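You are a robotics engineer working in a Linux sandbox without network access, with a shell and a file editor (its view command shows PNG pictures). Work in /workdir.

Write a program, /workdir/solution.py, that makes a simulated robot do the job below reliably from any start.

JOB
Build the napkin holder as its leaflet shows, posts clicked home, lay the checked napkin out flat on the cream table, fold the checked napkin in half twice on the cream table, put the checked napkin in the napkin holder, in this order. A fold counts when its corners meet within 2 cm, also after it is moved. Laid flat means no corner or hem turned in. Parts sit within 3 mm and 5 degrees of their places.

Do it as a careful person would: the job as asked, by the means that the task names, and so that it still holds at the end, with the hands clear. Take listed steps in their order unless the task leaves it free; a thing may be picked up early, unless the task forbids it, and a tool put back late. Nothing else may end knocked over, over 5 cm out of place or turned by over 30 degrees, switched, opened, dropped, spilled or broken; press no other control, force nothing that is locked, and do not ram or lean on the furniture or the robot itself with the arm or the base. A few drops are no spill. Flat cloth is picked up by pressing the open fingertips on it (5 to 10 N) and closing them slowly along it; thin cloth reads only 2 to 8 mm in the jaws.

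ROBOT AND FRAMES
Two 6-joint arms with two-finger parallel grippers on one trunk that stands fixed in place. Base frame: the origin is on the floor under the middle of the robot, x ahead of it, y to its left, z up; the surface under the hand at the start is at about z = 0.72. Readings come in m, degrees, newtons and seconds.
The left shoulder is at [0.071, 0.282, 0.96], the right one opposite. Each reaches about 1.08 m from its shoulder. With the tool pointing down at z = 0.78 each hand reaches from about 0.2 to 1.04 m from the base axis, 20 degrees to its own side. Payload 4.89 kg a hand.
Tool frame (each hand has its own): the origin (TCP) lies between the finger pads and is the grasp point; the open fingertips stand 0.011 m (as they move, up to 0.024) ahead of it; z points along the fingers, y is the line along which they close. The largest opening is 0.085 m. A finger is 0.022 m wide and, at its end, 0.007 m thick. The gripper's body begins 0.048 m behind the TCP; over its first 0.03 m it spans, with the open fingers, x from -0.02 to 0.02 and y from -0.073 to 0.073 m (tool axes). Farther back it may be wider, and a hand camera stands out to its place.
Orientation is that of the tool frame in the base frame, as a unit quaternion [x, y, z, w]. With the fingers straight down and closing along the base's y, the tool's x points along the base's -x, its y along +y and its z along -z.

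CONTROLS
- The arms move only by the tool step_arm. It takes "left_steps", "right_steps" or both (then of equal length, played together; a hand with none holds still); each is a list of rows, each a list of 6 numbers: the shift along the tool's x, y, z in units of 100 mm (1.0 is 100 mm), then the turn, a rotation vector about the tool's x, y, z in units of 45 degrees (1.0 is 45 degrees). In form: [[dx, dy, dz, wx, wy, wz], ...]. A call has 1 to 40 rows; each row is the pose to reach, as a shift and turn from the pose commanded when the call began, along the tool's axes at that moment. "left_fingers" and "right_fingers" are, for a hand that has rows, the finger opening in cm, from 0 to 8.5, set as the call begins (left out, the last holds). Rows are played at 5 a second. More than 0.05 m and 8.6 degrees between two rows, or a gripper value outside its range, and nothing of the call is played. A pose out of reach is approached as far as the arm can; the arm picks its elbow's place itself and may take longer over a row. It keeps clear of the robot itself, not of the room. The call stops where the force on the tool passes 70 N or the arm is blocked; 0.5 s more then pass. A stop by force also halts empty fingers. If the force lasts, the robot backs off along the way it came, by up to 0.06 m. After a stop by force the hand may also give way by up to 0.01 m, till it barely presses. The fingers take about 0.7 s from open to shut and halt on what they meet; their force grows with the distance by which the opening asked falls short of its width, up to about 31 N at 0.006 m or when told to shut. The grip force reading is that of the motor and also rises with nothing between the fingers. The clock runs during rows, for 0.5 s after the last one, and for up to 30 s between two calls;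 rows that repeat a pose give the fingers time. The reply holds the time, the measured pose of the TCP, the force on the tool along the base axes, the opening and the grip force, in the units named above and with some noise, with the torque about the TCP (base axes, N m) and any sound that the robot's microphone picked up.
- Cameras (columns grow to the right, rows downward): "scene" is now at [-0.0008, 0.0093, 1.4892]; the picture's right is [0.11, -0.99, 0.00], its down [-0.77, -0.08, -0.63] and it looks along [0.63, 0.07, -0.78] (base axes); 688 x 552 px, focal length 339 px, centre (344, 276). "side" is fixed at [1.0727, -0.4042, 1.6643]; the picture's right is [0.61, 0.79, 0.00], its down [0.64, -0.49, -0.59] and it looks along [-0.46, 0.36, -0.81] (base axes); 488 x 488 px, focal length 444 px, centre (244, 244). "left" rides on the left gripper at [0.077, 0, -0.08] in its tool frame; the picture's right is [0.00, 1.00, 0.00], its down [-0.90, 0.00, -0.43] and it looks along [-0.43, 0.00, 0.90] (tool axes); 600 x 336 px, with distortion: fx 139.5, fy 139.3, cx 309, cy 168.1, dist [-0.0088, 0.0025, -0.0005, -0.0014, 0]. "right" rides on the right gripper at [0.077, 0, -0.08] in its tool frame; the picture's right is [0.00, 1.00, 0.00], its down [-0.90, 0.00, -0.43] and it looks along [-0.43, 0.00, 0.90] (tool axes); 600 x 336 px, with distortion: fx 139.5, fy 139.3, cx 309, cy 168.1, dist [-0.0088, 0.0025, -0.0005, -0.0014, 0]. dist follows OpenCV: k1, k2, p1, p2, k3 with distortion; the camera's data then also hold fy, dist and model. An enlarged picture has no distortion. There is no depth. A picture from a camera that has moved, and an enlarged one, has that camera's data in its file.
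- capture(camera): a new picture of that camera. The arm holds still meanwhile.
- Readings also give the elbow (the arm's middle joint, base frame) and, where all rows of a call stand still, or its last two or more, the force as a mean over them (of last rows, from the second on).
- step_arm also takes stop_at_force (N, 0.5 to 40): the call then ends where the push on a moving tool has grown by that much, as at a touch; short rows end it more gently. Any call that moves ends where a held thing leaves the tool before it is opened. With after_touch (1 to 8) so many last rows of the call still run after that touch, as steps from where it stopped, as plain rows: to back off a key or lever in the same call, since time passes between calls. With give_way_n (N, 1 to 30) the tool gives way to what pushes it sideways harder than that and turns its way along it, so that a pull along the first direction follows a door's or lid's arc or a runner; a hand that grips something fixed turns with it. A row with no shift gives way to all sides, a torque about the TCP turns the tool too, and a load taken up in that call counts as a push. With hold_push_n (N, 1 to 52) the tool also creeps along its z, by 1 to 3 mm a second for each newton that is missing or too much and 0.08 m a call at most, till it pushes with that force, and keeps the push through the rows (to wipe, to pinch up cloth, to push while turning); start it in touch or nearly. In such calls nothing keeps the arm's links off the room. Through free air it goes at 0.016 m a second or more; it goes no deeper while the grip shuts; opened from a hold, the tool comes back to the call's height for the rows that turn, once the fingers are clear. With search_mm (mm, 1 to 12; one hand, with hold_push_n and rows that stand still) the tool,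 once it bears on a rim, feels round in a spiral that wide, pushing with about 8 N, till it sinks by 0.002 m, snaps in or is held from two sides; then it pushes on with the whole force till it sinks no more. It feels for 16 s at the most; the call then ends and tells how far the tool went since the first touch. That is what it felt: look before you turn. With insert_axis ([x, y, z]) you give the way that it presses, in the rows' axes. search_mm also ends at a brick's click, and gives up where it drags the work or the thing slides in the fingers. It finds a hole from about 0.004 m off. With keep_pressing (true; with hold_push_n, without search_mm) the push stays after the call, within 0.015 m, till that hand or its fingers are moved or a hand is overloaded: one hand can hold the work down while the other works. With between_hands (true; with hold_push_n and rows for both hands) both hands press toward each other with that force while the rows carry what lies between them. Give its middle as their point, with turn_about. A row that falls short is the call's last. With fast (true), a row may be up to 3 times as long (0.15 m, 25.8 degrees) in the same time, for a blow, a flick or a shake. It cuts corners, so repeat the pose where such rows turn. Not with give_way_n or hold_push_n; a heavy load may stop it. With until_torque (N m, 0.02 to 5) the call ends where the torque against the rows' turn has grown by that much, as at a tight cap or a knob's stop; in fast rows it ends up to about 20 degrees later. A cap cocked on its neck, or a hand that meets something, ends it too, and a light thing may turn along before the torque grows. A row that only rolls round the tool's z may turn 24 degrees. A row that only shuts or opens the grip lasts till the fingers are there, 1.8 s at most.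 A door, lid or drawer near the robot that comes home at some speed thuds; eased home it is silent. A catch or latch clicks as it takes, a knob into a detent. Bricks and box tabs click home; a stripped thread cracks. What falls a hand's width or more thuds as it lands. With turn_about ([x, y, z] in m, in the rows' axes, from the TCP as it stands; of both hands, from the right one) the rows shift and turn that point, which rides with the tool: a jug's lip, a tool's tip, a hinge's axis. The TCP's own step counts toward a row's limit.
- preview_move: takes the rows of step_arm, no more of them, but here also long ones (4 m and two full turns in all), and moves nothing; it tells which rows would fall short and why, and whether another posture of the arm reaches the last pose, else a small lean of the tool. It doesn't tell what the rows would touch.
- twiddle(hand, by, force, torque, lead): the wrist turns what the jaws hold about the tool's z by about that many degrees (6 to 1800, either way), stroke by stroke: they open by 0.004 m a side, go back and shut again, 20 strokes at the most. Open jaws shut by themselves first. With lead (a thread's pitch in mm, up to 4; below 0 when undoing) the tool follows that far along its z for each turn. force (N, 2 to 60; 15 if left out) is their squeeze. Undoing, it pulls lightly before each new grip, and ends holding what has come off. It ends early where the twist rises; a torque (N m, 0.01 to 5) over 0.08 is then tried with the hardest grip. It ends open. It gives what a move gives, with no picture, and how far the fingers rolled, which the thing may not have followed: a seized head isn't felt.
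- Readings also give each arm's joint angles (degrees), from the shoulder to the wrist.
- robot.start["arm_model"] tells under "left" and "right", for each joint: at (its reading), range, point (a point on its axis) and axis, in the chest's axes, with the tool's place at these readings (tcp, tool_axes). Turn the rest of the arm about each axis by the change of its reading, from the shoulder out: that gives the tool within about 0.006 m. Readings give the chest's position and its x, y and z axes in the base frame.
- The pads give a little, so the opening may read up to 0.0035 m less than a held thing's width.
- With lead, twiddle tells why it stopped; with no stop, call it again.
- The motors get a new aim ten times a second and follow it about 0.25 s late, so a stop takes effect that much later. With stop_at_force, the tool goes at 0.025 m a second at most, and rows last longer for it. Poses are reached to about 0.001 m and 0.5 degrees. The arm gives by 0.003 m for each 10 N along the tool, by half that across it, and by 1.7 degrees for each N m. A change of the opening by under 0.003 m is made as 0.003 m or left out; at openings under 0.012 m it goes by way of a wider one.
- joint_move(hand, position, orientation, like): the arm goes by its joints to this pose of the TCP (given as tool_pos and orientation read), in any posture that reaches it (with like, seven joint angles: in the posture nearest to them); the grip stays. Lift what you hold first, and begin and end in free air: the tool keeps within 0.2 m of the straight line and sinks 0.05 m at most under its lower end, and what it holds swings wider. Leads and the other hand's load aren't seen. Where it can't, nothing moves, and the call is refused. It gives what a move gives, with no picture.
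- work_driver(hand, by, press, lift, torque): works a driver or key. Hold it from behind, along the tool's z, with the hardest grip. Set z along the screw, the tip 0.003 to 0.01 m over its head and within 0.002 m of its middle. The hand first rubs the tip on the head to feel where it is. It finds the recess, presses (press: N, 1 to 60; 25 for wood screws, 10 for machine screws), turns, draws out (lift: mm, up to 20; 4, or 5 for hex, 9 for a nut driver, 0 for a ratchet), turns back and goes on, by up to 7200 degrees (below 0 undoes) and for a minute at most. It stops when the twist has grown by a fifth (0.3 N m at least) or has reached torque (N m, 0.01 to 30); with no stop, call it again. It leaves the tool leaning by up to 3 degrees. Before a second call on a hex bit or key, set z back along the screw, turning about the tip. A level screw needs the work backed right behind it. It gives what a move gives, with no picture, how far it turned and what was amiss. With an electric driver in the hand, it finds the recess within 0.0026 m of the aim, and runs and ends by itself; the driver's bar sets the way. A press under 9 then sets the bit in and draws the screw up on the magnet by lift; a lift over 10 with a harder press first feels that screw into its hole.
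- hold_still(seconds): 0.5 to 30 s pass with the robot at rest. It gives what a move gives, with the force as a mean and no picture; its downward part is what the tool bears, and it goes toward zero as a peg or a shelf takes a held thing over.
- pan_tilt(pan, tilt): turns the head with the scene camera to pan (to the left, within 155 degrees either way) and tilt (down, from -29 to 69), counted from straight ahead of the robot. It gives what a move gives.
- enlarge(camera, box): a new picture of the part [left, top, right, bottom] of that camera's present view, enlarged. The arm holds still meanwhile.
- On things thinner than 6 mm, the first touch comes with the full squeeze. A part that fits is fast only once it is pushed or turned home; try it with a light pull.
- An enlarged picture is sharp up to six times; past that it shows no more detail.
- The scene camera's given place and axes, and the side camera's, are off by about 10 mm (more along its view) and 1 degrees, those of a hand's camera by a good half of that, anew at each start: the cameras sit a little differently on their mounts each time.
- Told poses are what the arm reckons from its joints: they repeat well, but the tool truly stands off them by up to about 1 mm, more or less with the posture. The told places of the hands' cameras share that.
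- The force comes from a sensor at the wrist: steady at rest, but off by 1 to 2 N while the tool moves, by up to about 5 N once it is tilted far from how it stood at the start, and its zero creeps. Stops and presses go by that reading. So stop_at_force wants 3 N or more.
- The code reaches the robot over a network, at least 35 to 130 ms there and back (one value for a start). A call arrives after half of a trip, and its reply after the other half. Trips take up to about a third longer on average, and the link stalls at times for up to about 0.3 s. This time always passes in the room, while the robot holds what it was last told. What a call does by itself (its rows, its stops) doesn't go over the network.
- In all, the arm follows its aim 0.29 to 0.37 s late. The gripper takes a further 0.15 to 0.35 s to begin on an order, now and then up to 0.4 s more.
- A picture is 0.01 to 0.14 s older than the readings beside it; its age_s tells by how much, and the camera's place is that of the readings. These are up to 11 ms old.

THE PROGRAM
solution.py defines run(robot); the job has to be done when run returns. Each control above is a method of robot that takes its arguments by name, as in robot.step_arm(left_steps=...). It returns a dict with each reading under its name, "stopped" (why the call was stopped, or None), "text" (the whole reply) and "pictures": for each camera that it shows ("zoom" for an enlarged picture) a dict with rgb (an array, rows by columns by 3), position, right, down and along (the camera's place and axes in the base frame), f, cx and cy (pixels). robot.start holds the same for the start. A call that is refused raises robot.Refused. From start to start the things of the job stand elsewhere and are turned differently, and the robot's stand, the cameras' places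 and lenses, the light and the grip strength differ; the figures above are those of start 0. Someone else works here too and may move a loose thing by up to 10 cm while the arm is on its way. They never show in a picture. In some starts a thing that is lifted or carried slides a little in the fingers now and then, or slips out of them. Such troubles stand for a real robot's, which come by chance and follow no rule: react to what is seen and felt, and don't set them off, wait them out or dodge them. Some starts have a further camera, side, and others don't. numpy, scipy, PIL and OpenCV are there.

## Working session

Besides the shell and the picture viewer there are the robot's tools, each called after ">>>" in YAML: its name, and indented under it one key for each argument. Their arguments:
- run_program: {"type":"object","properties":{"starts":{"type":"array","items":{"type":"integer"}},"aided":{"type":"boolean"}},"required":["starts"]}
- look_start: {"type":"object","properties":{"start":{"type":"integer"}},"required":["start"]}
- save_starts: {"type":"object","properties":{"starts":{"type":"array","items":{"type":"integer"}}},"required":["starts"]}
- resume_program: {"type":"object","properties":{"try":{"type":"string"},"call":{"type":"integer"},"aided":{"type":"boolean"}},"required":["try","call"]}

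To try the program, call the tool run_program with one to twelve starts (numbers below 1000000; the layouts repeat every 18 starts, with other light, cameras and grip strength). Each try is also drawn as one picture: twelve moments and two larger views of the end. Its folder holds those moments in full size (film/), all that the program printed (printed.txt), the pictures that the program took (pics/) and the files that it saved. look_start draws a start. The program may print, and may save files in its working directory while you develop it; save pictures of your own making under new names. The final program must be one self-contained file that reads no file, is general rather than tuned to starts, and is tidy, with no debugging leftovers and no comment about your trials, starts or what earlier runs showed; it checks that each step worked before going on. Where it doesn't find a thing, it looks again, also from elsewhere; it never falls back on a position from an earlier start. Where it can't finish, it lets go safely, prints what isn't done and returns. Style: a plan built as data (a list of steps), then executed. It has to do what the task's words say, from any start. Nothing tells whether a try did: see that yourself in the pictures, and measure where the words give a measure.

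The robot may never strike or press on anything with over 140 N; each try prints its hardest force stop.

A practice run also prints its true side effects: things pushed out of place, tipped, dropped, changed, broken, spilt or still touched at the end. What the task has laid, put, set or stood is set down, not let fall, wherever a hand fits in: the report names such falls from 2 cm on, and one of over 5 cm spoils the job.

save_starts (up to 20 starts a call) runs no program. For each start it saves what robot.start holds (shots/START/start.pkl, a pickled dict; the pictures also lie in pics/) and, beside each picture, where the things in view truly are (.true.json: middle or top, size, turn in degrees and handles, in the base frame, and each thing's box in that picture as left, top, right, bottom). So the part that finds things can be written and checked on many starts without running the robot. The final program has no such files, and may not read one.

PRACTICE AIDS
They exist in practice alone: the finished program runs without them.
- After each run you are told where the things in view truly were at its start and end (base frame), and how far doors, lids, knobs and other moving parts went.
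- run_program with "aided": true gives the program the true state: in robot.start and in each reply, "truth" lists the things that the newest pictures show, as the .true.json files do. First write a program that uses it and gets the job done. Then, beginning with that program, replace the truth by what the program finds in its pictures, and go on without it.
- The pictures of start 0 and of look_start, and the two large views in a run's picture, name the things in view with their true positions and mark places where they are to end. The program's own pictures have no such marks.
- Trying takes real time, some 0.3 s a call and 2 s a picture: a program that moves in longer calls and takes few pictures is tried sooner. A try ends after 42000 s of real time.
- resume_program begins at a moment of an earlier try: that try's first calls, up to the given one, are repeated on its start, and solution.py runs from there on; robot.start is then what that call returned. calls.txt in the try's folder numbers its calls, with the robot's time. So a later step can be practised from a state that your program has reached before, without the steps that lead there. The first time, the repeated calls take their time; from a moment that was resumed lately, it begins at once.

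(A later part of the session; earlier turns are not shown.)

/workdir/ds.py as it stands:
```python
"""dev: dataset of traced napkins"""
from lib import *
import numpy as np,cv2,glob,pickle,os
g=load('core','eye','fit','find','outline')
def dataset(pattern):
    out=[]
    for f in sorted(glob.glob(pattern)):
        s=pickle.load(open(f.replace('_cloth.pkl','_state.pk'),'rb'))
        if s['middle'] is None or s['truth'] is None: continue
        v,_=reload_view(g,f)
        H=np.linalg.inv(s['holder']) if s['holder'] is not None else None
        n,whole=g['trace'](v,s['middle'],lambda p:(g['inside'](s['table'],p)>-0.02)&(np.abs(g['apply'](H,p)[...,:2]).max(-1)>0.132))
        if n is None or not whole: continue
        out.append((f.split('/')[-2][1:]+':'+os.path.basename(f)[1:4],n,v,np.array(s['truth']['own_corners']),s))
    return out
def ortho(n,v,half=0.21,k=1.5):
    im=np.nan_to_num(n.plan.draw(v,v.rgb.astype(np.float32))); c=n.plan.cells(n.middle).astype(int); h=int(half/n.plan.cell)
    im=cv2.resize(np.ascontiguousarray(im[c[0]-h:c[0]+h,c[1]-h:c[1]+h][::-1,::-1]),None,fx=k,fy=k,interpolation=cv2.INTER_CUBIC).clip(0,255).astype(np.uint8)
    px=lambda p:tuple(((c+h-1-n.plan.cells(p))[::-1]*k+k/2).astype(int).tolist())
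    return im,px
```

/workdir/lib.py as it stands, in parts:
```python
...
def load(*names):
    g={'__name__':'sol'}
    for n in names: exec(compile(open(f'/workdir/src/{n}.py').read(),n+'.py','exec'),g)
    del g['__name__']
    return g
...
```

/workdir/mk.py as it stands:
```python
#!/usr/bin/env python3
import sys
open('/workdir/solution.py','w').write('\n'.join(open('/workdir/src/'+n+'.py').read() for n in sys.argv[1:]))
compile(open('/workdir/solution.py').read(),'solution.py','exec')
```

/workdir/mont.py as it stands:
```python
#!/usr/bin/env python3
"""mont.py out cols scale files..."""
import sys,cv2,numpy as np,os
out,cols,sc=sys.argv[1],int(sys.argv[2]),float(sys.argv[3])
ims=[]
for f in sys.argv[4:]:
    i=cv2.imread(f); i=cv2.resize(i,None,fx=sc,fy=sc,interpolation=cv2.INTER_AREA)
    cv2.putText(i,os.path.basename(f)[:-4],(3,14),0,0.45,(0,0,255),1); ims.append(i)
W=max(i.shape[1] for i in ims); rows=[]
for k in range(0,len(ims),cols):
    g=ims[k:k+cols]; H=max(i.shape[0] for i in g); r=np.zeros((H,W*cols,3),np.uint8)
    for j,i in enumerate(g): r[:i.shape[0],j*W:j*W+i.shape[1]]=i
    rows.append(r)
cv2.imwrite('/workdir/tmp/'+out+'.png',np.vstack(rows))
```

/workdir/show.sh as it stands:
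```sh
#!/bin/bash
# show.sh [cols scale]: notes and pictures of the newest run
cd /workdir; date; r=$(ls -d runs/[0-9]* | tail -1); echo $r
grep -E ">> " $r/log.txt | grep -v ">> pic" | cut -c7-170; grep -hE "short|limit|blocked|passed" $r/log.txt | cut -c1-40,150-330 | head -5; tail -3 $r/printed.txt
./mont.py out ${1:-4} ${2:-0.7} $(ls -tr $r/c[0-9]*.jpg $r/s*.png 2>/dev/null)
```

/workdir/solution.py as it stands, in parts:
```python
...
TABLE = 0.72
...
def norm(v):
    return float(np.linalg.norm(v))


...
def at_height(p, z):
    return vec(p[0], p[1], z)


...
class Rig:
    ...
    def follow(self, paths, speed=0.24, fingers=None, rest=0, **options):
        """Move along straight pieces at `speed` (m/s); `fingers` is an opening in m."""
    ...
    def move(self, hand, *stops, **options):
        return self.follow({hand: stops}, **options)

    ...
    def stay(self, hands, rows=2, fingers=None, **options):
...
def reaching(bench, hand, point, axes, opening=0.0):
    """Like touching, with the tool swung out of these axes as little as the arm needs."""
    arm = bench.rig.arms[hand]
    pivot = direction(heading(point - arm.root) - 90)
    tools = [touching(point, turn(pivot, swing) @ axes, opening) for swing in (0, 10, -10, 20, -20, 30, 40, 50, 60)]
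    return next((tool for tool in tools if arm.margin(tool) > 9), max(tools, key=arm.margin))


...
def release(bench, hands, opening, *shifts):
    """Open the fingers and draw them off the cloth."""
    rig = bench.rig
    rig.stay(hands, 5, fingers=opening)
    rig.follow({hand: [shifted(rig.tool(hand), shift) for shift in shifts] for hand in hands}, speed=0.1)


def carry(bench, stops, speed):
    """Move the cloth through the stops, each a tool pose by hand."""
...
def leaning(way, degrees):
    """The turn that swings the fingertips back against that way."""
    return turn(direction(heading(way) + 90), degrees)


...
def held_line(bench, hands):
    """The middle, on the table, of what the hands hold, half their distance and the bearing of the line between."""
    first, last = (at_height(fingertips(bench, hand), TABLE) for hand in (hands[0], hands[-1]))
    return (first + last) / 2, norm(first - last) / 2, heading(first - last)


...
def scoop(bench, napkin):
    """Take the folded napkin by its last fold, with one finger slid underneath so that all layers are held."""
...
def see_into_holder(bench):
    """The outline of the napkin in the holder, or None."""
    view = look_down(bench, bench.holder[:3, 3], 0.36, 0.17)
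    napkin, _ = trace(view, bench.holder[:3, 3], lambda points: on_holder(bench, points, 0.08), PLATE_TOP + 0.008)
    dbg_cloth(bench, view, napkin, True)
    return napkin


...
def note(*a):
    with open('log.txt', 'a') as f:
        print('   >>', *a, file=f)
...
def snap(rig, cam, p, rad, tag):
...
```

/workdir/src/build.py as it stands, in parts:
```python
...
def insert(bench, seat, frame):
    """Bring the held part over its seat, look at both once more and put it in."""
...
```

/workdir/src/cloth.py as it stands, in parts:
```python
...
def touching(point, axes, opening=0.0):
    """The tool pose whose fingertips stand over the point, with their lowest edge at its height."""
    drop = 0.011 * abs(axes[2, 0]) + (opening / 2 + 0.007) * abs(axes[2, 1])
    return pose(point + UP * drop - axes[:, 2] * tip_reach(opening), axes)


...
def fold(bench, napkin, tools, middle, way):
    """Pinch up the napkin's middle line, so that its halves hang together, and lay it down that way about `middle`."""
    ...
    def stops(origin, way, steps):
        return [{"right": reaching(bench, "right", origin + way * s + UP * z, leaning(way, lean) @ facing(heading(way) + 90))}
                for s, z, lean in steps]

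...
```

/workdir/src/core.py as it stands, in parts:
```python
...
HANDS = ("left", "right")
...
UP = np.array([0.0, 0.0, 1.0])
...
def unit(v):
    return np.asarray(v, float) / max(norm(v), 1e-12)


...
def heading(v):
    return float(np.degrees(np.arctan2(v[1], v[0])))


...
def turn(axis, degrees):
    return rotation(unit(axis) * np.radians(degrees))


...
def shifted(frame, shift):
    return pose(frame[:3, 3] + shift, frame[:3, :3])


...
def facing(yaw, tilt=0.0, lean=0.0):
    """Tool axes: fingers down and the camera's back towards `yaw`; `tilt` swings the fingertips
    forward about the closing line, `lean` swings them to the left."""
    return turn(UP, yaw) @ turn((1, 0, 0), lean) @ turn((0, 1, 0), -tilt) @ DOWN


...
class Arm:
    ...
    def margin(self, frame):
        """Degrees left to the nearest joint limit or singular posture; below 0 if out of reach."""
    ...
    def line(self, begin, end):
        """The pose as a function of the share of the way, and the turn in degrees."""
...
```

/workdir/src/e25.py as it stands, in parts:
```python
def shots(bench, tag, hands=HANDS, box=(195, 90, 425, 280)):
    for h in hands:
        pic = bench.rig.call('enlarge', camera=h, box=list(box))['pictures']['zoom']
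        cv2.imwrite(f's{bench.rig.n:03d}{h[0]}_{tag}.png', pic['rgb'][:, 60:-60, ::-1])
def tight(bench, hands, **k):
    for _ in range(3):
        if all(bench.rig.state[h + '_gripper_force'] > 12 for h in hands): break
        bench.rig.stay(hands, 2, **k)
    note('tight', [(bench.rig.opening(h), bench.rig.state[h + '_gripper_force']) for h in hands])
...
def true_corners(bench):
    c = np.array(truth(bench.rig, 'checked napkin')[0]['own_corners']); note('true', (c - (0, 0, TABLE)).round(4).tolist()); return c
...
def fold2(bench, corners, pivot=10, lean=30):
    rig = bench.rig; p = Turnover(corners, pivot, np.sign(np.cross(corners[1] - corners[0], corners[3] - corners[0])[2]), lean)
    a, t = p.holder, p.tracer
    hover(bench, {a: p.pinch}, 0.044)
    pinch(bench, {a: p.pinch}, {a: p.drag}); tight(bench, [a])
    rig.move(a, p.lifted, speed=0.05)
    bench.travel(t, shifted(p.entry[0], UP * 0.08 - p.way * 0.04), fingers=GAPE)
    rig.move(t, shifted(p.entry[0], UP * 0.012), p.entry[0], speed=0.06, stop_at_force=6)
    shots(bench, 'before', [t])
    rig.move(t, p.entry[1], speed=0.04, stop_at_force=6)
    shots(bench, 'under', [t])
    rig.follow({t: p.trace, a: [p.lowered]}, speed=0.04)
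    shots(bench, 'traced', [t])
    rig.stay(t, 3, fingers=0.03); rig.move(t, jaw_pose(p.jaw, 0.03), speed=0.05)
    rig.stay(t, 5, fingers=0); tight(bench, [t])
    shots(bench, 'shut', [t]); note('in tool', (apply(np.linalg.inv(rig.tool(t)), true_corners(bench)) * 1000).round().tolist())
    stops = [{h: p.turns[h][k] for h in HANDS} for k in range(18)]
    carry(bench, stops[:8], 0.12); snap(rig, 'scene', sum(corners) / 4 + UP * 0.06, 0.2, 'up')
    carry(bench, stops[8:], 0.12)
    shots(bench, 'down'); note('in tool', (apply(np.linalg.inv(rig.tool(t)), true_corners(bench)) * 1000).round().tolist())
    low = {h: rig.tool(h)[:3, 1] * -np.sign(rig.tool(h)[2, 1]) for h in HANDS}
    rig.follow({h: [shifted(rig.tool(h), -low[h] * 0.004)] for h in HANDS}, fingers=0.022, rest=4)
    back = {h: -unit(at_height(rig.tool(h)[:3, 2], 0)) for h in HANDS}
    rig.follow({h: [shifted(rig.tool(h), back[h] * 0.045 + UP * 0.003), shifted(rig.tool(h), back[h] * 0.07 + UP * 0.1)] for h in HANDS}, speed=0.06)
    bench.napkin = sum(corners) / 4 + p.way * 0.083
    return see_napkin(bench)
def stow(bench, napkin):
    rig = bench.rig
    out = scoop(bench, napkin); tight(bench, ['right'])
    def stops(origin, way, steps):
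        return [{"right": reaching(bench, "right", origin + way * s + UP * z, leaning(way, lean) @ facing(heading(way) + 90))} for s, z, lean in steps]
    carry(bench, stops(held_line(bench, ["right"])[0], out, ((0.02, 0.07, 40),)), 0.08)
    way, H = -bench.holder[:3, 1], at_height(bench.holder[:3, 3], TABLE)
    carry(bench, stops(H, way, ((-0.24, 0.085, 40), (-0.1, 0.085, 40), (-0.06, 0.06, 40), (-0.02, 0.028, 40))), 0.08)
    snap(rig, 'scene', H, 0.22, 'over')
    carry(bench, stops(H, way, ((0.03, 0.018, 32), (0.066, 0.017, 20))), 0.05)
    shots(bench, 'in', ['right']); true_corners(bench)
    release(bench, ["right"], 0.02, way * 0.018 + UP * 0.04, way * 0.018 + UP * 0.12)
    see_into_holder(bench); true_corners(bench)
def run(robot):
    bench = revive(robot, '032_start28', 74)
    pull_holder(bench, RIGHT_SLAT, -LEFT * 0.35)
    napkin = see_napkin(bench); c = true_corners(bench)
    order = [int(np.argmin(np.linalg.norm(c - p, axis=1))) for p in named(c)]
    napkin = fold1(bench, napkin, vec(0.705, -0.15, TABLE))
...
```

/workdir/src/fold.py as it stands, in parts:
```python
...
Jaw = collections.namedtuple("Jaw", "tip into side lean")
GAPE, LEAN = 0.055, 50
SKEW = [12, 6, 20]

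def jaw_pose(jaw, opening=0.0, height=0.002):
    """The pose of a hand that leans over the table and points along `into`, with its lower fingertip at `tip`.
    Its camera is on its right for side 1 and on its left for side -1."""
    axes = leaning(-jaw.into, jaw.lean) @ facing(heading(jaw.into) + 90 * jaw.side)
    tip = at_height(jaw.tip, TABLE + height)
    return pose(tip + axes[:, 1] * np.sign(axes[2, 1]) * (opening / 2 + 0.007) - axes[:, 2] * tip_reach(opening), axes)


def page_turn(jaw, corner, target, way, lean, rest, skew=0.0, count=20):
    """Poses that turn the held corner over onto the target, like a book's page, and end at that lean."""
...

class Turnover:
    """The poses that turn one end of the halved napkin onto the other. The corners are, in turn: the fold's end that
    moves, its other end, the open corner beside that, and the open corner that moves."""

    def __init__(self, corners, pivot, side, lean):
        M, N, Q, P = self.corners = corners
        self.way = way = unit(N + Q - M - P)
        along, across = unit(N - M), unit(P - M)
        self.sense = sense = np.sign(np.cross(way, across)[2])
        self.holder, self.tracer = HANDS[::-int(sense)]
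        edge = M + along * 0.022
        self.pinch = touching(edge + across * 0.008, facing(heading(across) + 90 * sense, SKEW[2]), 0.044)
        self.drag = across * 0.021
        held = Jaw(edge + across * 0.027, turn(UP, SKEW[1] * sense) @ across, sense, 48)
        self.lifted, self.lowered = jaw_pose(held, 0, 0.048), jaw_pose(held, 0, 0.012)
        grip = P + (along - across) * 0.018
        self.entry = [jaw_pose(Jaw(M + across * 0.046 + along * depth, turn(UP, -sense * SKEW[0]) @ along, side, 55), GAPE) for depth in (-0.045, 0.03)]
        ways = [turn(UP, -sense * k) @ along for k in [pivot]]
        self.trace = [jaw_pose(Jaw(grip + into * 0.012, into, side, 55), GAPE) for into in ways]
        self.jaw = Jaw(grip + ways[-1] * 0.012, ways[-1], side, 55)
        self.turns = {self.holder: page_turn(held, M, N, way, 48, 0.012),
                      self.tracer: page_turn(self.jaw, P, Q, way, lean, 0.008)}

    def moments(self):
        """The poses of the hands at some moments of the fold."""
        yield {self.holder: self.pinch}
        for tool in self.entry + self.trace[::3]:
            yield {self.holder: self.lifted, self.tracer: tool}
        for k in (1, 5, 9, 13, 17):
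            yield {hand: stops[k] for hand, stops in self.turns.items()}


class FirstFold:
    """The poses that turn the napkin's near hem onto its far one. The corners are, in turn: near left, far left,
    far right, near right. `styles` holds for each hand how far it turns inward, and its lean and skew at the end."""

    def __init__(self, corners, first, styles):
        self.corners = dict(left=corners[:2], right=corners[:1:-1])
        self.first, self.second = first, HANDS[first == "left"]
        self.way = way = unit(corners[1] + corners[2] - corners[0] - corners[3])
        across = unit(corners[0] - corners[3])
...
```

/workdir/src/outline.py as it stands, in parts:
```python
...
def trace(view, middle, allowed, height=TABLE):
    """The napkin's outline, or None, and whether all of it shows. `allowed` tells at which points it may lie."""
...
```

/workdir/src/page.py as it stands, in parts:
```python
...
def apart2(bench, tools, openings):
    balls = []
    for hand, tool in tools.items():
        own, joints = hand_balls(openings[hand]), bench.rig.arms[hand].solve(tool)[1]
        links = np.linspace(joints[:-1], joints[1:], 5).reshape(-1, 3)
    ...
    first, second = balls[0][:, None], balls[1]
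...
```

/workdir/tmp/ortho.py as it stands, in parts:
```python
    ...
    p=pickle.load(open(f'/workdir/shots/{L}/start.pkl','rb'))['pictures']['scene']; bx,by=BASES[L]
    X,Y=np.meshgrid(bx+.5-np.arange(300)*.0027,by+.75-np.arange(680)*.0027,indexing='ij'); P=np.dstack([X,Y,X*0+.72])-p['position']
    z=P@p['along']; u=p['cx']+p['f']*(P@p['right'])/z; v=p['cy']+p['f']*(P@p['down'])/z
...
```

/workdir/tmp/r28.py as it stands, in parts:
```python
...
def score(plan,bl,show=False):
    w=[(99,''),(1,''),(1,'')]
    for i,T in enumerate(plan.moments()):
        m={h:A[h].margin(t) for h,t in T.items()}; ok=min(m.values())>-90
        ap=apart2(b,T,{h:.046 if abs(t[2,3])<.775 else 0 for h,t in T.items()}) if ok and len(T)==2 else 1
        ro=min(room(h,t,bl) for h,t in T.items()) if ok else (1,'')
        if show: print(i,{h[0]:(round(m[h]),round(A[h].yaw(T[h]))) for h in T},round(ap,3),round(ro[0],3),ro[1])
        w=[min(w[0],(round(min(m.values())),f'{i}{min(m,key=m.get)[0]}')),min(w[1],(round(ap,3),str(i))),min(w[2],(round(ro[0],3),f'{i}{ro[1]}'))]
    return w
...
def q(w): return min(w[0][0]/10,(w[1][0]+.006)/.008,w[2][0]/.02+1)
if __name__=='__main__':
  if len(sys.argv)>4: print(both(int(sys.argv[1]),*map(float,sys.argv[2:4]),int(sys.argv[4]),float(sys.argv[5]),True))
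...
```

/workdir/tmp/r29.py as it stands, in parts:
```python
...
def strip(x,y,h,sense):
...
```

```bash
cd /workdir && cat > tmp/bp.py <<'E'
import sys,json,cv2,numpy as np
def bp(path,y,x0=.6,x1=.83,z0=.71,z1=.81,k=3500):
    c=json.load(open(path[:-4]+'.json')); im=cv2.imread(path)
    X,Z=np.meshgrid(np.arange(x0,x1,1/k),np.arange(z1,z0,-1/k)); P=np.dstack([X,0*X+y,Z])-c['position']
    w=P@c['along']; u=c['cx']+c['f']*(P@c['right'])/w-.5; v=c['cy']+c['f']*(P@c['down'])/w-.5
    o=cv2.remap(im,u.astype('f4'),v.astype('f4'),cv2.INTER_CUBIC)
    for z in np.arange(.72,z1,.01): cv2.line(o,(0,int((z1-z)*k)),(o.shape[1],int((z1-z)*k)),(0,0,255) if abs(z-.72)<1e-6 else (0,200,0),1)
    for x in np.arange(x0,x1,.01): cv2.line(o,(int((x-x0)*k),o.shape[0]-12),(int((x-x0)*k),o.shape[0]),(0,0,255),1)
    for x in np.arange(x0,x1,.05): cv2.putText(o,f'{x:.2f}',(int((x-x0)*k),o.shape[0]-14),0,.5,(0,0,255),1)
    return o
if __name__=='__main__':
    cv2.imwrite('tmp/out.png',np.vstack([bp('runs/050_start28/pics/625_zoom.png',-.318),bp('runs/051_start28/pics/625_zoom.png',-.316)]))
E
python3 tmp/bp.py
```

```text
(no output)
```

View /workdir/tmp/out.png

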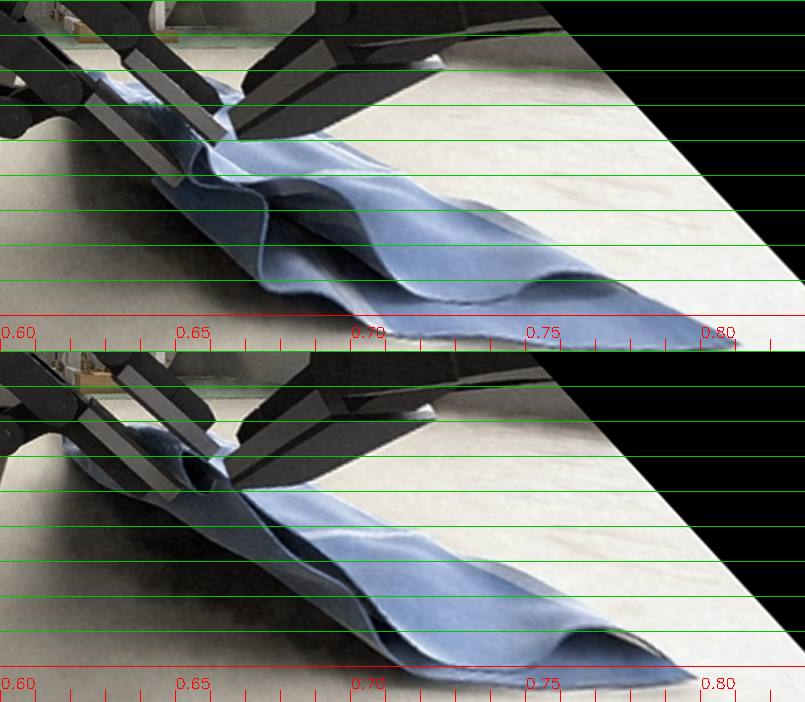

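```bash
cd /workdir && grep -n "def apart2" -A16 src/page.py; grep ">> " runs/047_start28/log.txt | cut -c1-200 | tail -12
```

```text
31:def apart2(bench, tools, openings):
32-    balls = []
33-    for hand, tool in tools.items():
34-        own, joints = hand_balls(openings[hand]), bench.rig.arms[hand].solve(tool)[1]
35-        links = np.linspace(joints[:-1], joints[1:], 5).reshape(-1, 3)
36-        balls.append(np.r_[np.c_[apply(tool, own[:, :3]), own[:, 3]], np.c_[links, np.full(len(links), 0.06)]])
37-    first, second = balls[0][:, None], balls[1]
38-    return (np.linalg.norm((first - second)[..., :3], axis=2) - (first + second)[..., 3]).min()
39-class First:
40-    def __init__(s, corners, rise=25, tilt=20, skew=45, twist=12):
41-        A, B, C, D = named(corners); a, b = unit(D - A), unit(B - A); s.a, s.b = a, b
42-        axes = facing(heading(a) - 90 + twist, tilt)
43-        s.arch = touching(A + a * 0.0725 + b * 0.042, axes, 0.085); s.arched = touching(A + a * 0.089 + b * 0.042, axes, 0.052)
44-        s.right = [beak(A + a * p + b * q, b) for p, q in ((0.089, -0.03), (0.089, 0.02), (0.06, 0.028), (0.018, 0.028))]
45-        s.tipA = A + a * 0.018 + b * 0.028; s.holdA = beak(s.tipA, b, 0)
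46-        s.lifted = shifted(s.holdA, UP * 0.055 + b * 0.008)
47-        s.into = turn(UP, skew) @ a; s.tipB = B + a * 0.024 - b * 0.003
   >> cloth 1 #3 a=1.009 box=0.338x0.336 gap=0.006 sq=1 open=0.97 top=0.738  d=[323, 326, 329, 329, 469, 456] z=[9, 18, 1, 1]
   >> fold [('l', [0.937, -0.002], 3, 28), ('r', [0.667, -0.016], 3, 26)]
   >> pinch [0.0029, 0.0019]
   >> tight [(0.0029, 3.5), (0.0019, 27.6)]
   >> cloth 2 #23 a=0.497 box=0.342x0.169 open=0.5 top=0.746  d=[330, 18, 330, 22, 347, 312] z=[1, 1, 1, 1]
   >> pinch [0.0029]
   >> tight [(0.0029, 27.5)]
   >> tight [(0.0019, 27.2)]
   >> cloth 3 #58 a=0.248 box=0.172x0.170 open=0.25 top=0.753  d=[19, 14, 33, 28, 8, 34] z=[1, 17, 8, 1]
```

```bash
cd /workdir && python3 - <<'E'
import re
s=open('src/fold.py').read()
a=s.index('class Turnover'); b=s.index('class FirstFold')
new='''class Turnover:
    """The poses that turn one end of the halved napkin onto the other. The corners are, in turn: the fold's end that
    moves, its other end, the open corner beside that, and the open corner that moves."""

    def __init__(self, corners, pivot, side, lean):
        M, N, Q, P = self.corners = corners
        self.way = way = unit(N + Q - M - P)
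        along, across = unit(N - M), unit(P - M)
        self.sense = sense = np.sign(np.cross(way, across)[2])
        self.holder, self.tracer = HANDS[::-int(sense)]
        edge = M + along * 0.024
        self.pinch = touching(edge + across * 0.008, facing(heading(across) + 90 * sense, SKEW[2]), 0.044)
        self.drag = across * 0.021
        held = Jaw(edge + across * 0.027, turn(UP, SKEW[1] * sense) @ across, sense, 48)
        self.lifted, self.lowered = jaw_pose(held._replace(lean=SKEW[3]), 0, SKEW[4]), jaw_pose(held, 0, 0.016)
        grip = P + (along - across) * 0.018 - across * SKEW[6]
        self.entry = [jaw_pose(Jaw(M + across * SKEW[5] + along * depth, turn(UP, -sense * SKEW[0]) @ along, side, 57), GAPE) for depth in (-0.04, 0.028)]
        into = turn(UP, -sense * pivot) @ along
        self.jaw = Jaw(grip + into * 0.012, into, side, 55)
        self.trace = [jaw_pose(self.jaw, GAPE)]
        self.turns = {self.holder: page_turn(held, M, N, way, 48, 0.012),
                      self.tracer: page_turn(self.jaw, P - across * SKEW[6], Q, way, lean, 0.008)}

    def moments(self):
        """The poses of the hands at some moments of the fold."""
        yield {self.holder: self.pinch}
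        for share in (0, 0.4, 0.7, 1):
            yield {self.holder: self.lifted, self.tracer: shifted(self.entry[0], share * (self.entry[1] - self.entry[0])[:3, 3])}
        yield {self.holder: self.lowered, self.tracer: self.trace[-1]}
        for k in (1, 5, 9, 13, 17):
            yield {hand: stops[k] for hand, stops in self.turns.items()}
'''
s=s[:a]+new
s=s.replace('GAPE, LEAN = 0.055, 50','GAPE, LEAN = 0.08, 50').replace('SKEW = [12, 6, 20]','SKEW = [6, 0, 20, 56, 0.038, 0.046, 0.006]')
open('tmp/fold_first.py','w').write(open('src/fold.py').read())
open('src/fold.py','w').write(s)
r=open('tmp/r28.py').read()
r=r.replace("{h:.046 if abs(t[2,3])<.775 else 0 for h,t in T.items()}","{h:.08 if h==plan.tracer and i<6 else .01 for h,t in T.items()}")
open('tmp/r28.py','w').write(r)
E
cat > tmp/r31.py <<'E'
import sys; sys.path.insert(0,'/workdir/tmp')
from r29 import *
C=strip(.713,-.15,90,-1)
for piv,skew,la,lift,off in [(12,6,48,.048,.046),(0,-12,48,.045,.046),(6,0,56,.038,.046),(0,0,56,.038,.046),(0,0,56,.038,.05),(0,0,60,.036,.046),(0,0,60,.036,.05),(-8,0,56,.038,.046),(6,0,60,.036,.052),(12,0,60,.036,.052),(0,6,60,.036,.05),(0,-8,60,.036,.05)]:
    SKEW[:]=[piv,skew,20,la,lift,off,.006]
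    p=Turnover(C,10,-1,30); T=list(p.moments())[1:5]
    print(piv,skew,la,lift,off,[round(1000*apart2(b,t,{p.holder:.01,p.tracer:.08})) for t in T],{h:round(min(A[h].margin(t[h]) for t in T)) for h in HANDS})
E
python3 tmp/r31.py
```

```text
12 6 48 0.048 0.046 [7, -5, 7, 6] {'left': 39, 'right': 22}
0 -12 48 0.045 0.046 [9, 7, -1, -15] {'left': 28, 'right': 17}
6 0 56 0.038 0.046 [13, 9, 18, 7] {'left': 29, 'right': 19}
0 0 56 0.038 0.046 [16, 13, 13, -4] {'left': 29, 'right': 17}
0 0 56 0.038 0.05 [19, 16, 15, -2] {'left': 29, 'right': 17}
0 0 60 0.036 0.046 [18, 16, 14, -3] {'left': 26, 'right': 17}
0 0 60 0.036 0.05 [21, 19, 16, 0] {'left': 26, 'right': 17}
-8 0 56 0.038 0.046 [20, 18, -1, -18] {'left': 29, 'right': 14}
6 0 60 0.036 0.052 [20, 17, 25, 12] {'left': 26, 'right': 19}
12 0 60 0.036 0.052 [18, 13, 22, 23] {'left': 26, 'right': 22}
0 6 60 0.036 0.05 [22, 18, 26, 8] {'left': 32, 'right': 17}
0 -8 60 0.036 0.05 [20, 20, 3, -12] {'left': 20, 'right': 17}
```

```bash
cd /workdir && sed -i 's/^SKEW = .*/SKEW = [8, 2, 20, 56, 0.04, 0.043, 0.006]/' src/fold.py && python3 - <<'E'
s=open('/workdir/src/e25.py').read()
s=s.replace("""    shots(bench, 'before', [t])
    rig.move(t, p.entry[1], speed=0.04, stop_at_force=6)
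    shots(bench, 'under', [t])
    rig.follow({t: p.trace, a: [p.lowered]}, speed=0.04)
    shots(bench, 'traced', [t])
    rig.stay(t, 3, fingers=0.03); rig.move(t, jaw_pose(p.jaw, 0.03), speed=0.05)
    rig.stay(t, 5, fingers=0); tight(bench, [t])
""","""    rig.move(t, p.entry[1], speed=0.04, stop_at_force=8)
    shots(bench, 'under', [t]); true_corners(bench)
    rig.follow({t: p.trace, a: [p.lowered]}, speed=0.04)
    shots(bench, 'traced', [t]); true_corners(bench)
    for o in (0.06, 0.04, 0.02):
        rig.move(t, shifted(jaw_pose(p.jaw, o), UP * 0.002), speed=0.05, fingers=o)
    rig.stay(t, 3, fingers=0); tight(bench, [t])
""")
a=s.index('def stow'); b=s.index('def run')
s=s[:a]+'''def stow(bench, napkin):
    rig = bench.rig
    out = scoop(bench, napkin); tight(bench, ['right']); shots(bench, 'scooped', ['right']); spread_note(bench)
    def stops(origin, way, steps):
        return [{"right": reaching(bench, "right", origin + way * s + UP * z, leaning(way, lean) @ facing(heading(way) + 90))} for s, z, lean in steps]
    start = held_line(bench, ["right"])[0]
    carry(bench, stops(start, out, ((-0.01, 0.06, 40), (-0.07, 0.15, 20), (-0.09, 0.19, 10))), 0.1)
    snap(rig, 'scene', start + UP * 0.1, 0.2, 'hang'); spread_note(bench)
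    way, H = -bench.holder[:3, 1], at_height(bench.holder[:3, 3], TABLE)
    carry(bench, stops(H, way, ((-0.17, 0.19, 10), (-0.12, 0.13, 25), (-0.06, 0.075, 40), (-0.02, 0.04, 40))), 0.1)
    snap(rig, 'scene', H, 0.22, 'over'); spread_note(bench)
    carry(bench, stops(H, way, ((0.03, 0.022, 32), (0.066, 0.019, 20))), 0.05)
    shots(bench, 'in', ['right']); spread_note(bench)
    release(bench, ["right"], 0.02, way * 0.018 + UP * 0.04, way * 0.018 + UP * 0.12)
    see_into_holder(bench); true_corners(bench)
def spread_note(bench):
    c = true_corners(bench); note('d', [round(1000 * norm(c[i] - c[j])) for i, j in ((0, 1), (1, 2), (2, 3), (3, 0), (0, 2), (1, 3))])
'''+s[b:]
open('/workdir/src/e26.py','w').write(s)
E
./mk.py core eye fit find outline bench build cloth dev rs fold e26 && python3 -c "import ast;ast.parse(open('/workdir/solution.py').read())"
```

```text
(no output)
```

>>> resume_program:
  try: "032_start28"
  call: 514
  aided: true

```text
start 28: the program crashed; ended at 1263 s after 70 calls; force stops 0; side effects: nh napkin is still touched; picture: runs/052_start28/film.png
truly, at the start (base frame, m): oak slat middle [0.68, -0.293, 0.736], turned -88.0 degrees; oak slat middle [0.626, -0.261, 0.736], turned -96.0 degrees; oak slat middle [0.819, -0.468, 0.736], turned -6.0 degrees; oak slat middle [0.829, -0.65, 0.736], turned -43.0 degrees; grooved post middle [0.691, -0.556, 0.735], turned -12.0 degrees; grooved post middle [0.809, -0.534, 0.735], turned -86.0 degrees; grooved post middle [0.64, -0.457, 0.735], turned 176.0 degrees; grooved post middle [0.655, -0.703, 0.735], turned 157.0 degrees; checked napkin middle [0.83, 0.104, 0.741], its own corners [[0.788, 0.104, 0.735], [0.884, 0.021, 0.722], [0.775, 0.104, 0.765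], [0.743, 0.212, 0.721]], 16% lying open; cream table top [0.935, -0.62, 0.72], turned -90.0 degrees; napkin holder top [0.84, -0.305, 0.732], turned -90.0 degrees
truly, at the end (base frame, m): oak slat middle [0.841, -0.842, 0.76], turned 2.0 degrees; oak slat middle [0.835, -0.622, 0.76], turned 2.0 degrees; oak slat middle [0.948, -0.728, 0.76], turned -88.0 degrees; oak slat middle [0.728, -0.734, 0.76], turned -88.0 degrees; grooved post middle [0.732, -0.845, 0.756], turned -88.0 degrees; grooved post middle [0.952, -0.838, 0.756], turned -178.0 degrees; grooved post middle [0.945, -0.618, 0.756], turned -178.0 degrees; grooved post middle [0.725, -0.625, 0.756], turned 91.0 degrees; checked napkin middle [0.71, -0.058, 0.726], its own corners [[0.784, 0.016, 0.725], [0.779, 0.012, 0.721], [0.798, 0.019, 0.742], [0.777, 0.021, 0.748]], 24% lying open; cream table top [0.935, -0.62, 0.72], turned -90.0 degrees; napkin holder top [0.838, -0.732, 0.732], turned -88.0 degrees
Traceback (most recent call last):
  File "solution.py", line 2257, in run
    napkin = fold2(bench, corners); true_corners(bench)
  File "solution.py", line 2224, in fold2
    return see_napkin(bench)
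  File "solution.py", line 1530, in see_napkin
    view = look_down(bench, middle, distance, 0.55 * distance)
  File "solution.py", line 1452, in look_down
    bench.take_over(hand)
    ~~~~~~~~~~~~~~~^^^^^^
  File "solution.py", line 898, in take_over
    self.park(HANDS[hand == "left"])
    ~~~~~~~~~^^^^^^^^^^^^^^^^^^^^^^^
  File "solution.py", line 894, in park
    self.travel(hand, pose(spot, facing(side * 20)))
    ~~~~~~~~~~~^^^^^^^^^^^^^^^^^^^^^^^^^^^^^^^^^^^^^
  File "solution.py", line 888, in travel
    raise Trouble(f"the {hand} hand did not get there: {reply['stopped']}")
<run_path>.Trouble: the left hand did not get there: None
```

```bash
cd /workdir && ./show.sh 4 0.8
```

```text
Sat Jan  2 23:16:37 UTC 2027
runs/052_start28
holder [-0.571  0.084] 1.0 0.93
holder [-2.3612  0.6588] 2.1 0.91
press -0.4
press -0.0
cloth 3 #20 a=1.015 box=0.338x0.337 gap=0.005 sq=1 open=0.97 top=0.738  d=[323, 326, 329, 329, 469, 456] z=[9, 18, 1, 1]
true [[0.961, 0.162, 0.009], [0.638, 0.147, 0.018], [0.639, -0.179, 0.001], [0.968, -0.167, 0.001]]
fold [('l', [0.799, 0.127], -87, 0), ('r', [0.811, -0.143], 93, 0)]
pinch [0.0024, 0.0019]
tight [(0.0024, 23.4), (0.0019, 22.7)]
span 0.13505346709823662 0.13975863361129073
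cloth 4 #37 a=0.493 box=0.340x0.164 open=0.48 top=0.742  d=[9, 333, 6, 332, 338, 327] z=[4, 1, 3, 4]
true [[0.792, 0.021, 0.004], [0.785, 0.016, 0.001], [0.791, -0.317, 0.003], [0.792, -0.311, 0.004]]
corners [[0.6318, -0.318, 0.72], [0.6358, 0.021, 0.72], [0.7942, 0.024, 0.72], [0.7982, -0.317, 0.72]]
pinch [0.0115]
tight [(0.0115, 17.8)]
true [[0.791, 0.013, 0.005], [0.784, 0.008, 0.001], [0.78, -0.324, 0.005], [0.782, -0.319, 0.005]]
true [[0.791, 0.013, 0.005], [0.784, 0.008, 0.001], [0.805, -0.293, 0.029], [0.791, -0.303, 0.034]]
tight [(0.0024, 5.7)]
true [[0.791, 0.013, 0.005], [0.784, 0.008, 0.001], [0.803, -0.298, 0.032], [0.776, -0.302, 0.036]]
in tool [[-65.0, 155.0, 263.0], [-58.0, 149.0, 262.0], [-29.0, -2.0, -5.0], [-1.0, 1.0, -7.0]]
true [[0.791, 0.012, 0.008], [0.784, 0.008, 0.002], [0.803, -0.001, 0.039], [0.777, 0.004, 0.038]]
in tool [[-14.0, 23.0, 14.0], [-8.0, 22.0, 22.0], [-28.0, -2.0, -7.0], [-2.0, -0.0, -7.0]]
#67 t=1261.5 real=738 step_arm {'left_st 0.7557] F[1.4, 2.6, -0.2] o=0.0224 g=0.1 right hand out of reach, approached as far as the arm can: row 2 (row 2: joint 3 at its end (1 is at the shoulder); short by 0.005 m and 0.
#68 t=1262.5 real=743 step_arm {'left_st far as the arm can: row 1 (row 1: the arm would meet the other arm; short by 0.006 m and 0.0 degrees)
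  File "solution.py", line 888, in travel
    raise Trouble(f"the {hand} hand did not get there: {reply['stopped']}")
<run_path>.Trouble: the left hand did not get there: None
```

View /workdir/tmp/out.png

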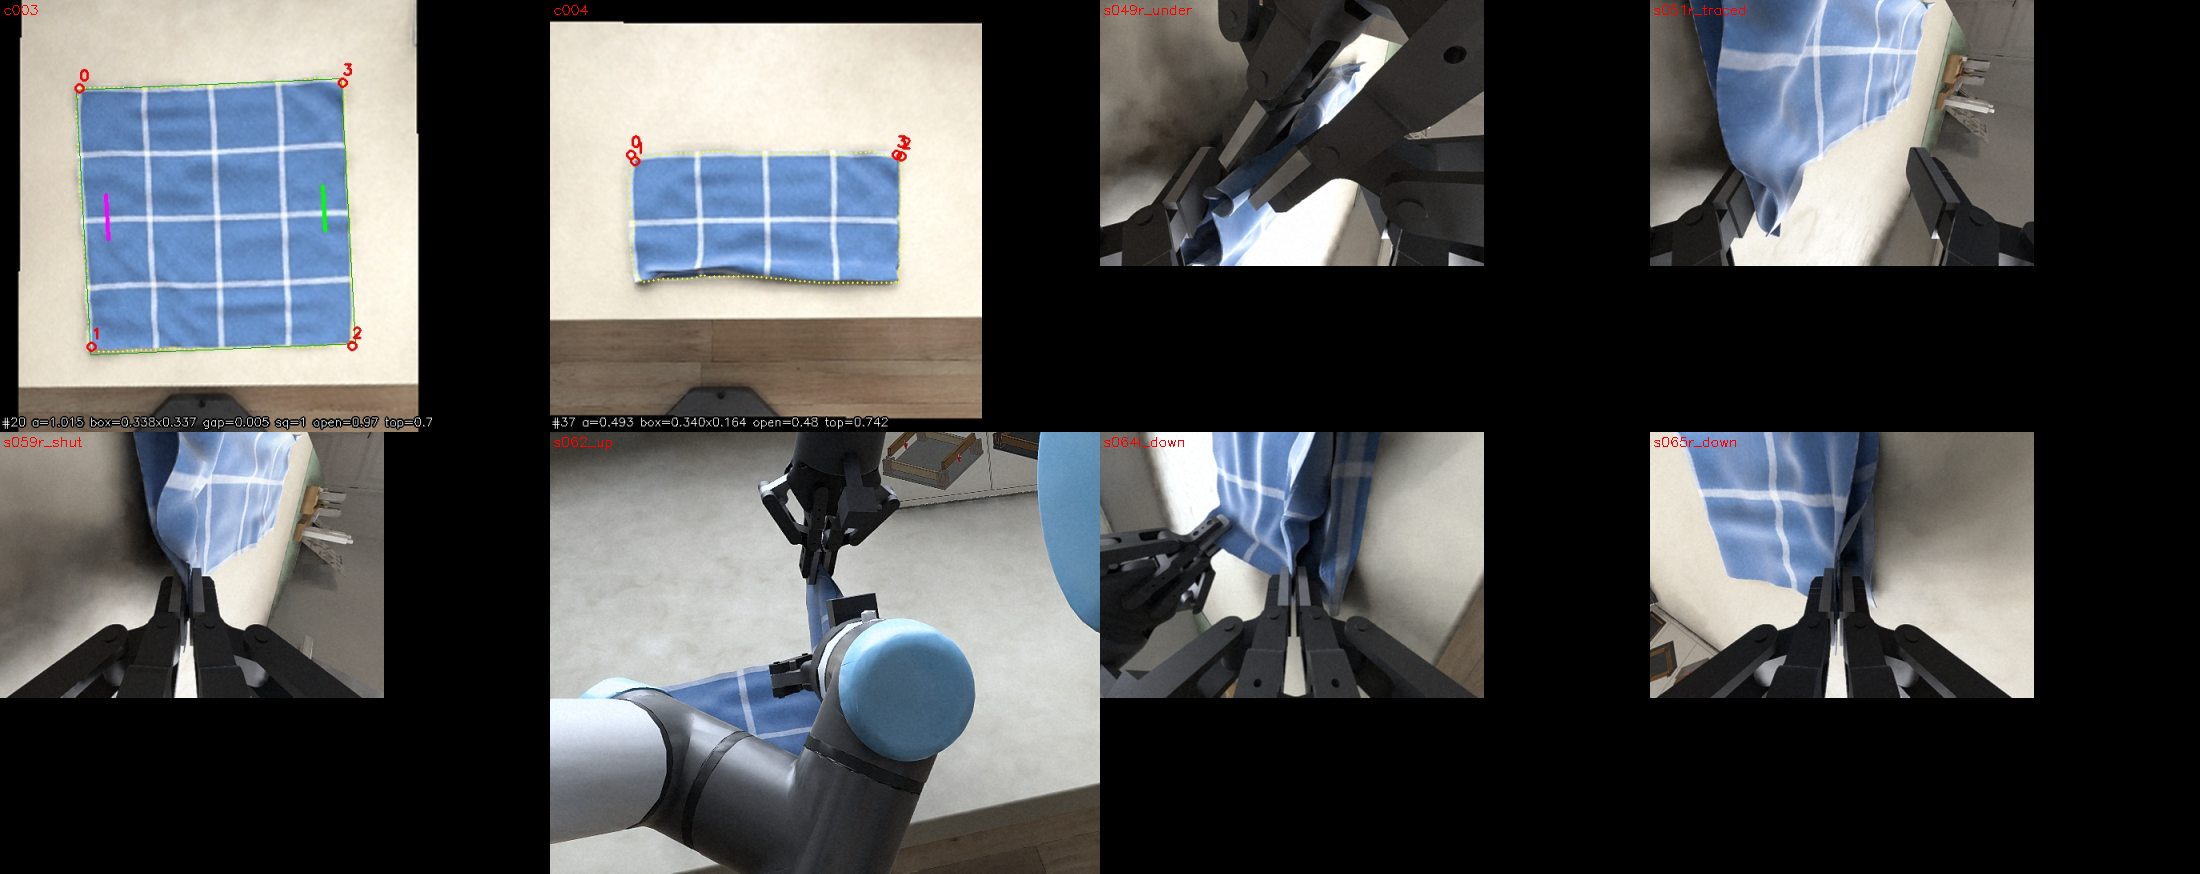

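```bash
cd /workdir; grep -E "^#(4[3-9]|5[0-9]|6[0-9]|70) " runs/052_start28/log.txt | grep step_arm | cut -c1-420; cat runs/052_start28/calls.txt | tail -5
```

```text
#43 t=1215.7 real=357 step_arm {'hold_push_n': 6, 'left_steps': 21, 'left_fingers': 0.8} | l [0.6621, -0.2878, 0.7471] F[-2.2, 1.6, 7.4] o=0.0115 g=18.5 
#44 t=1217.0 real=367 step_arm {'left_steps': 3, 'left_fingers': 0.0} | l [0.6621, -0.2878, 0.7471] F[-2.2, 1.3, 7.3] o=0.0115 g=17.8 
#45 t=1219.5 real=386 step_arm {'left_steps': 8} | l [0.6427, -0.2927, 0.7747] F[0.3, 1.1, -0.2] o=0.0112 g=17.3 
#46 t=1222.8 real=409 step_arm {'right_steps': 12, 'right_fingers': 8.0} | r [0.6729, -0.3825, 0.8492] F[-0.4, -2.7, -0.1] o=0.08 g=0.1 
#47 t=1227.2 real=440 step_arm {'stop_at_force': 6, 'right_steps': 8} | r [0.6729, -0.3424, 0.7687] F[-0.4, -2.3, 0.3] o=0.08 g=0.1 
#48 t=1230.6 real=465 step_arm {'stop_at_force': 8, 'right_steps': 9} | r [0.6732, -0.2749, 0.7683] F[-0.6, -2.6, -0.1] o=0.08 g=0.1 
#50 t=1234.0 real=492 step_arm {'right_steps': 13, 'left_steps': 13} | l [0.6458, -0.2931, 0.757] F[0.3, 0.8, 0.1] o=0.0112 g=17.4 | r [0.7698, -0.2714, 0.7682] F[-0.7, -2.4, -0.3] o=0.08 g=0.1 
#52 t=1235.9 real=508 step_arm {'right_steps': 2, 'right_fingers': 6.0} | r [0.7714, -0.2818, 0.7657] F[-0.4, -1.9, -0.3] o=0.06 g=0.0 
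#53 t=1237.7 real=522 step_arm {'right_steps': 2, 'right_fingers': 4.0} | r [0.773, -0.29, 0.7591] F[-0.6, -2.3, 0.1] o=0.04 g=0.1 
#54 t=1239.5 real=538 step_arm {'right_steps': 2, 'right_fingers': 2.0} | r [0.7739, -0.2972, 0.7509] F[0.0, -2.2, -0.1] o=0.02 g=0.1 
#55 t=1245.6 real=591 step_arm {'right_steps': 3, 'right_fingers': 0.0} | r [0.774, -0.2972, 0.7509] F[0.0, -2.2, -0.5] o=0.0024 g=6.2 
#56 t=1246.7 real=601 step_arm {'right_steps': 2} | r [0.774, -0.2972, 0.7509] F[-0.1, -1.9, -0.1] o=0.0024 g=6.1 
#57 t=1247.9 real=610 step_arm {'right_steps': 2} | r [0.774, -0.2972, 0.7509] F[0.0, -1.9, -0.5] o=0.0024 g=6.4 
#58 t=1249.0 real=620 step_arm {'right_steps': 2} | r [0.774, -0.2972, 0.7509] F[-0.2, -1.9, -0.2] o=0.0024 g=5.7 
#60 t=1253.4 real=660 step_arm {'left_steps': 18, 'right_steps': 18} | l [0.6486, -0.148, 0.863] F[0.3, 0.5, -0.1] o=0.0112 g=17.3 | r [0.7749, -0.1537, 0.869] F[-0.3, -0.1, -0.8] o=0.0024 g=5.5 
#63 t=1258.5 real=712 step_arm {'left_steps': 20, 'right_steps': 20} | l [0.6498, -0.0037, 0.7536] F[1.7, 0.2, 1.0] o=0.0024 g=27.8 | r [0.7748, 0.0013, 0.752] F[-0.3, 2.9, -1.0] o=0.0024 g=5.9 
#66 t=1260.4 real=729 step_arm {'left_steps': 5, 'left_fingers': 2.1999999999999997, 'right_steps': 5, 'right_fingers': 2.1999999999999997} | l [0.6523, -0.0035, 0.7569] F[0.0, 0.4, 0.2] o=0.0216 g=0.1 | r [0.7736, -0.0025, 0.7552] F[1.8, 2.6, -0.3] o=0.0224 g=0.0 
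#67 t=1261.5 real=738 step_arm {'left_steps': 13, 'right_steps': 13} | l [0.63, -0.0043, 0.7579] F[0.3, 0.9, 0.0] o=0.0216 g=0.1 | r [0.7757, 0.0148, 0.7557] F[1.4, 2.6, -0.2] o=0.0224 g=0.1 right hand out of reach, approached as far as the arm can: row 2 (row 2: joint 3 at its end (1 is at the shoulder); short by 0.005 m and 0.0 degrees)
#68 t=1262.5 real=743 step_arm {'left_steps': 20} | l [0.6298, -0.004, 0.7878] F[0.0, 0.5, -0.1] o=0.0216 g=0.0 left hand out of reach, approached as far as the arm can: row 1 (row 1: the arm would meet the other arm; short by 0.006 m and 0.0 degrees)
580 1258.5 s enlarge
581 1258.6 s enlarge
582 1260.4 s step_arm
583 1261.5 s step_arm
584 1262.5 s step_arm
```

```bash
cd /workdir && cat tmp/tc.py; echo ----; cat tmp/tk.py; echo ----; cat tmp/tm.py; echo ----; cat lib.py mont.py; ls runs | tail -32 | tr '\n' ' '; for s in 22 25 27 28 32; do ls runs/032_start$s/*cloth.pkl | wc -l; done
```

```text
import sys; sys.path.insert(0,'/workdir')
from ds import *
import time
D=dataset(sys.argv[1]); a,b,st=map(int,sys.argv[2:5])
ims=[];L=[];t=time.time()
for name,n,v,c,s in D[a:b:st]:
    im,px=ortho(n,v,k=1)
    for p in c: cv2.circle(im,px(p),2,(255,0,0),-1)
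    for m in n.marks:
        cv2.circle(im,px(m.place),6 if m.corner else 3,(0,200,0) if m.corner else (255,255,0),1+m.corner)
    ims.append(im);L.append(name[8:])
print((time.time()-t)/len(ims))
sheet(ims,8,'out',0.92,L)
----
import sys; sys.path.insert(0,'/workdir')
from ds import *
import re
ims=[];L=[]
for run in sorted(glob.glob(sys.argv[1])):
    lines=[l for l in open(run+'/log.txt') if l.startswith('   >>')]
    want=[];flag=0
    for l in lines:
        t=l[6:]
        if t.startswith('one'): flag=2
        if t.startswith('cloth') and flag and 'CUT' not in t: want.append(int(t.split()[1])); flag-=1
    for k in want:
        for name,n,v,c,s in dataset(f'{run}/d{k:03d}_cloth.pkl'):
            im,px=ortho(n,v,0.23,k=1.4)
            for p in c: cv2.circle(im,px(p),3,(255,0,0),-1)
            for m in n.marks: cv2.circle(im,px(m.place),6 if m.corner else 3,(0,200,0) if m.corner else (255,255,0),1+m.corner)
            ims.append(im);L.append(name)
sheet(ims,6,'out',0.9,L)
----
import sys; sys.path.insert(0,'/workdir')
from lib import *
import numpy as np,json,cv2
from scipy import ndimage
g=load('core','eye','fit','find','outline')
ims=[];L=[]
for s,bx,by in ((22,.59,-.355),(25,.44,-.105),(27,.49,.145),(28,.84,-.305),(32,.59,-.455)):
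    P=g['Plan']((bx,by),0.7,0.005); free=0; row=[]
    for f in sorted(glob.glob(f'runs/032_start{s}/d*_map.pkl')):
        v,_=reload_view(g,f); m=g['colour_maps'](v)
        gr=cv2.GaussianBlur(v.logs[...,1],(0,0),0.8); e=np.hypot(*np.gradient(gr))
        smooth=m['table']*g['ramp'](e,0.025,0.012)
        bare=ndimage.binary_opening(P.draw(v,smooth.astype(np.float32))>0.5,np.ones((9,9)))
        free=free|bare; im=np.nan_to_num(P.draw(v,v.rgb.astype(np.float32)))
        im[bare]*=(0.6,1,0.6); ims.append(im[::-1,::-1][40:200]); L.append(s)
    ims.append(free[::-1,::-1][40:200]*255); L.append('')
sheet(ims,4,'out',1.3,L)
----
"""dev: load src modules into one namespace"""
import pickle,glob,sys,time
def load(*names):
    g={'__name__':'sol'}
    for n in names: exec(compile(open(f'/workdir/src/{n}.py').read(),n+'.py','exec'),g)
    del g['__name__']
    return g
def sheet(ims,cols,out,sc=1.0,labels=None):
    import cv2,numpy as np
    L=[]
    for k,i in enumerate(ims):
        i=np.nan_to_num(np.asarray(i)).clip(0,255).astype(np.uint8)
        if i.ndim==2: i=np.dstack([i]*3)
        i=cv2.resize(np.ascontiguousarray(i[:,:,::-1]),None,fx=sc,fy=sc,interpolation=cv2.INTER_AREA)
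        if labels: cv2.putText(i,str(labels[k]),(3,12),0,0.42,(0,0,255),1)
        L.append(i)
    W=max(i.shape[1] for i in L); rows=[]
    for k in range(0,len(L),cols):
        g=L[k:k+cols]; H=max(i.shape[0] for i in g); r=np.zeros((H,W*cols,3),np.uint8)
        for j,i in enumerate(g): r[:i.shape[0],j*W:j*W+i.shape[1]]=i
        rows.append(r)
    cv2.imwrite('/workdir/tmp/'+out+'.png',np.vstack(rows))
def survey():
    return {int(f.split('start')[1].split('/')[0]):pickle.load(open(f,'rb')) for f in sorted(glob.glob('/workdir/runs/016_*/data.pkl'))}
def reload_view(g,f):
    "dbg pickle -> View, things"
    v,things=pickle.load(open(f,'rb')); T=v['told']
    w=g['View'](dict(rgb=v['rgb'],position=T[:3,3],right=T[:3,0],down=T[:3,1],along=T[:3,2],f=v['f'],cx=v['centre'][0]+.5,cy=v['centre'][1]+.5),white=v['white'])
    w.frame=v['frame']; w.fingers=[(g['Shape'](b),F) for b,F in v['fingers']]
    kinds={len(g[k].boxes):g[k] for k in('POST','SLAT','PLATE')}
    return w,[(kinds.get(len(b)) or g['Shape'](b),F) for b,F in things]
#!/usr/bin/env python3
"""mont.py out cols scale files..."""
import sys,cv2,numpy as np,os
out,cols,sc=sys.argv[1],int(sys.argv[2]),float(sys.argv[3])
ims=[]
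for f in sys.argv[4:]:
    i=cv2.imread(f); i=cv2.resize(i,None,fx=sc,fy=sc,interpolation=cv2.INTER_AREA)
    cv2.putText(i,os.path.basename(f)[:-4],(3,14),0,0.45,(0,0,255),1); ims.append(i)
W=max(i.shape[1] for i in ims); rows=[]
for k in range(0,len(ims),cols):
    g=ims[k:k+cols]; H=max(i.shape[0] for i in g); r=np.zeros((H,W*cols,3),np.uint8)
    for j,i in enumerate(g): r[:i.shape[0],j*W:j*W+i.shape[1]]=i
    rows.append(r)
cv2.imwrite('/workdir/tmp/'+out+'.png',np.vstack(rows))
028_start4 029_start4 030_start4 031_start4 032_start18 032_start20 032_start22 032_start25 032_start27 032_start28 032_start31 032_start32 033_start25 034_start25 035_start25 036_start25 037_start32 038_start28 039_start28 040_start28 041_start28 042_start28 043_start28 044_start28 045_start28 046_start28 047_start28 048_start28 049_start28 050_start28 051_start28 052_start28 31
9
34
19
43
```

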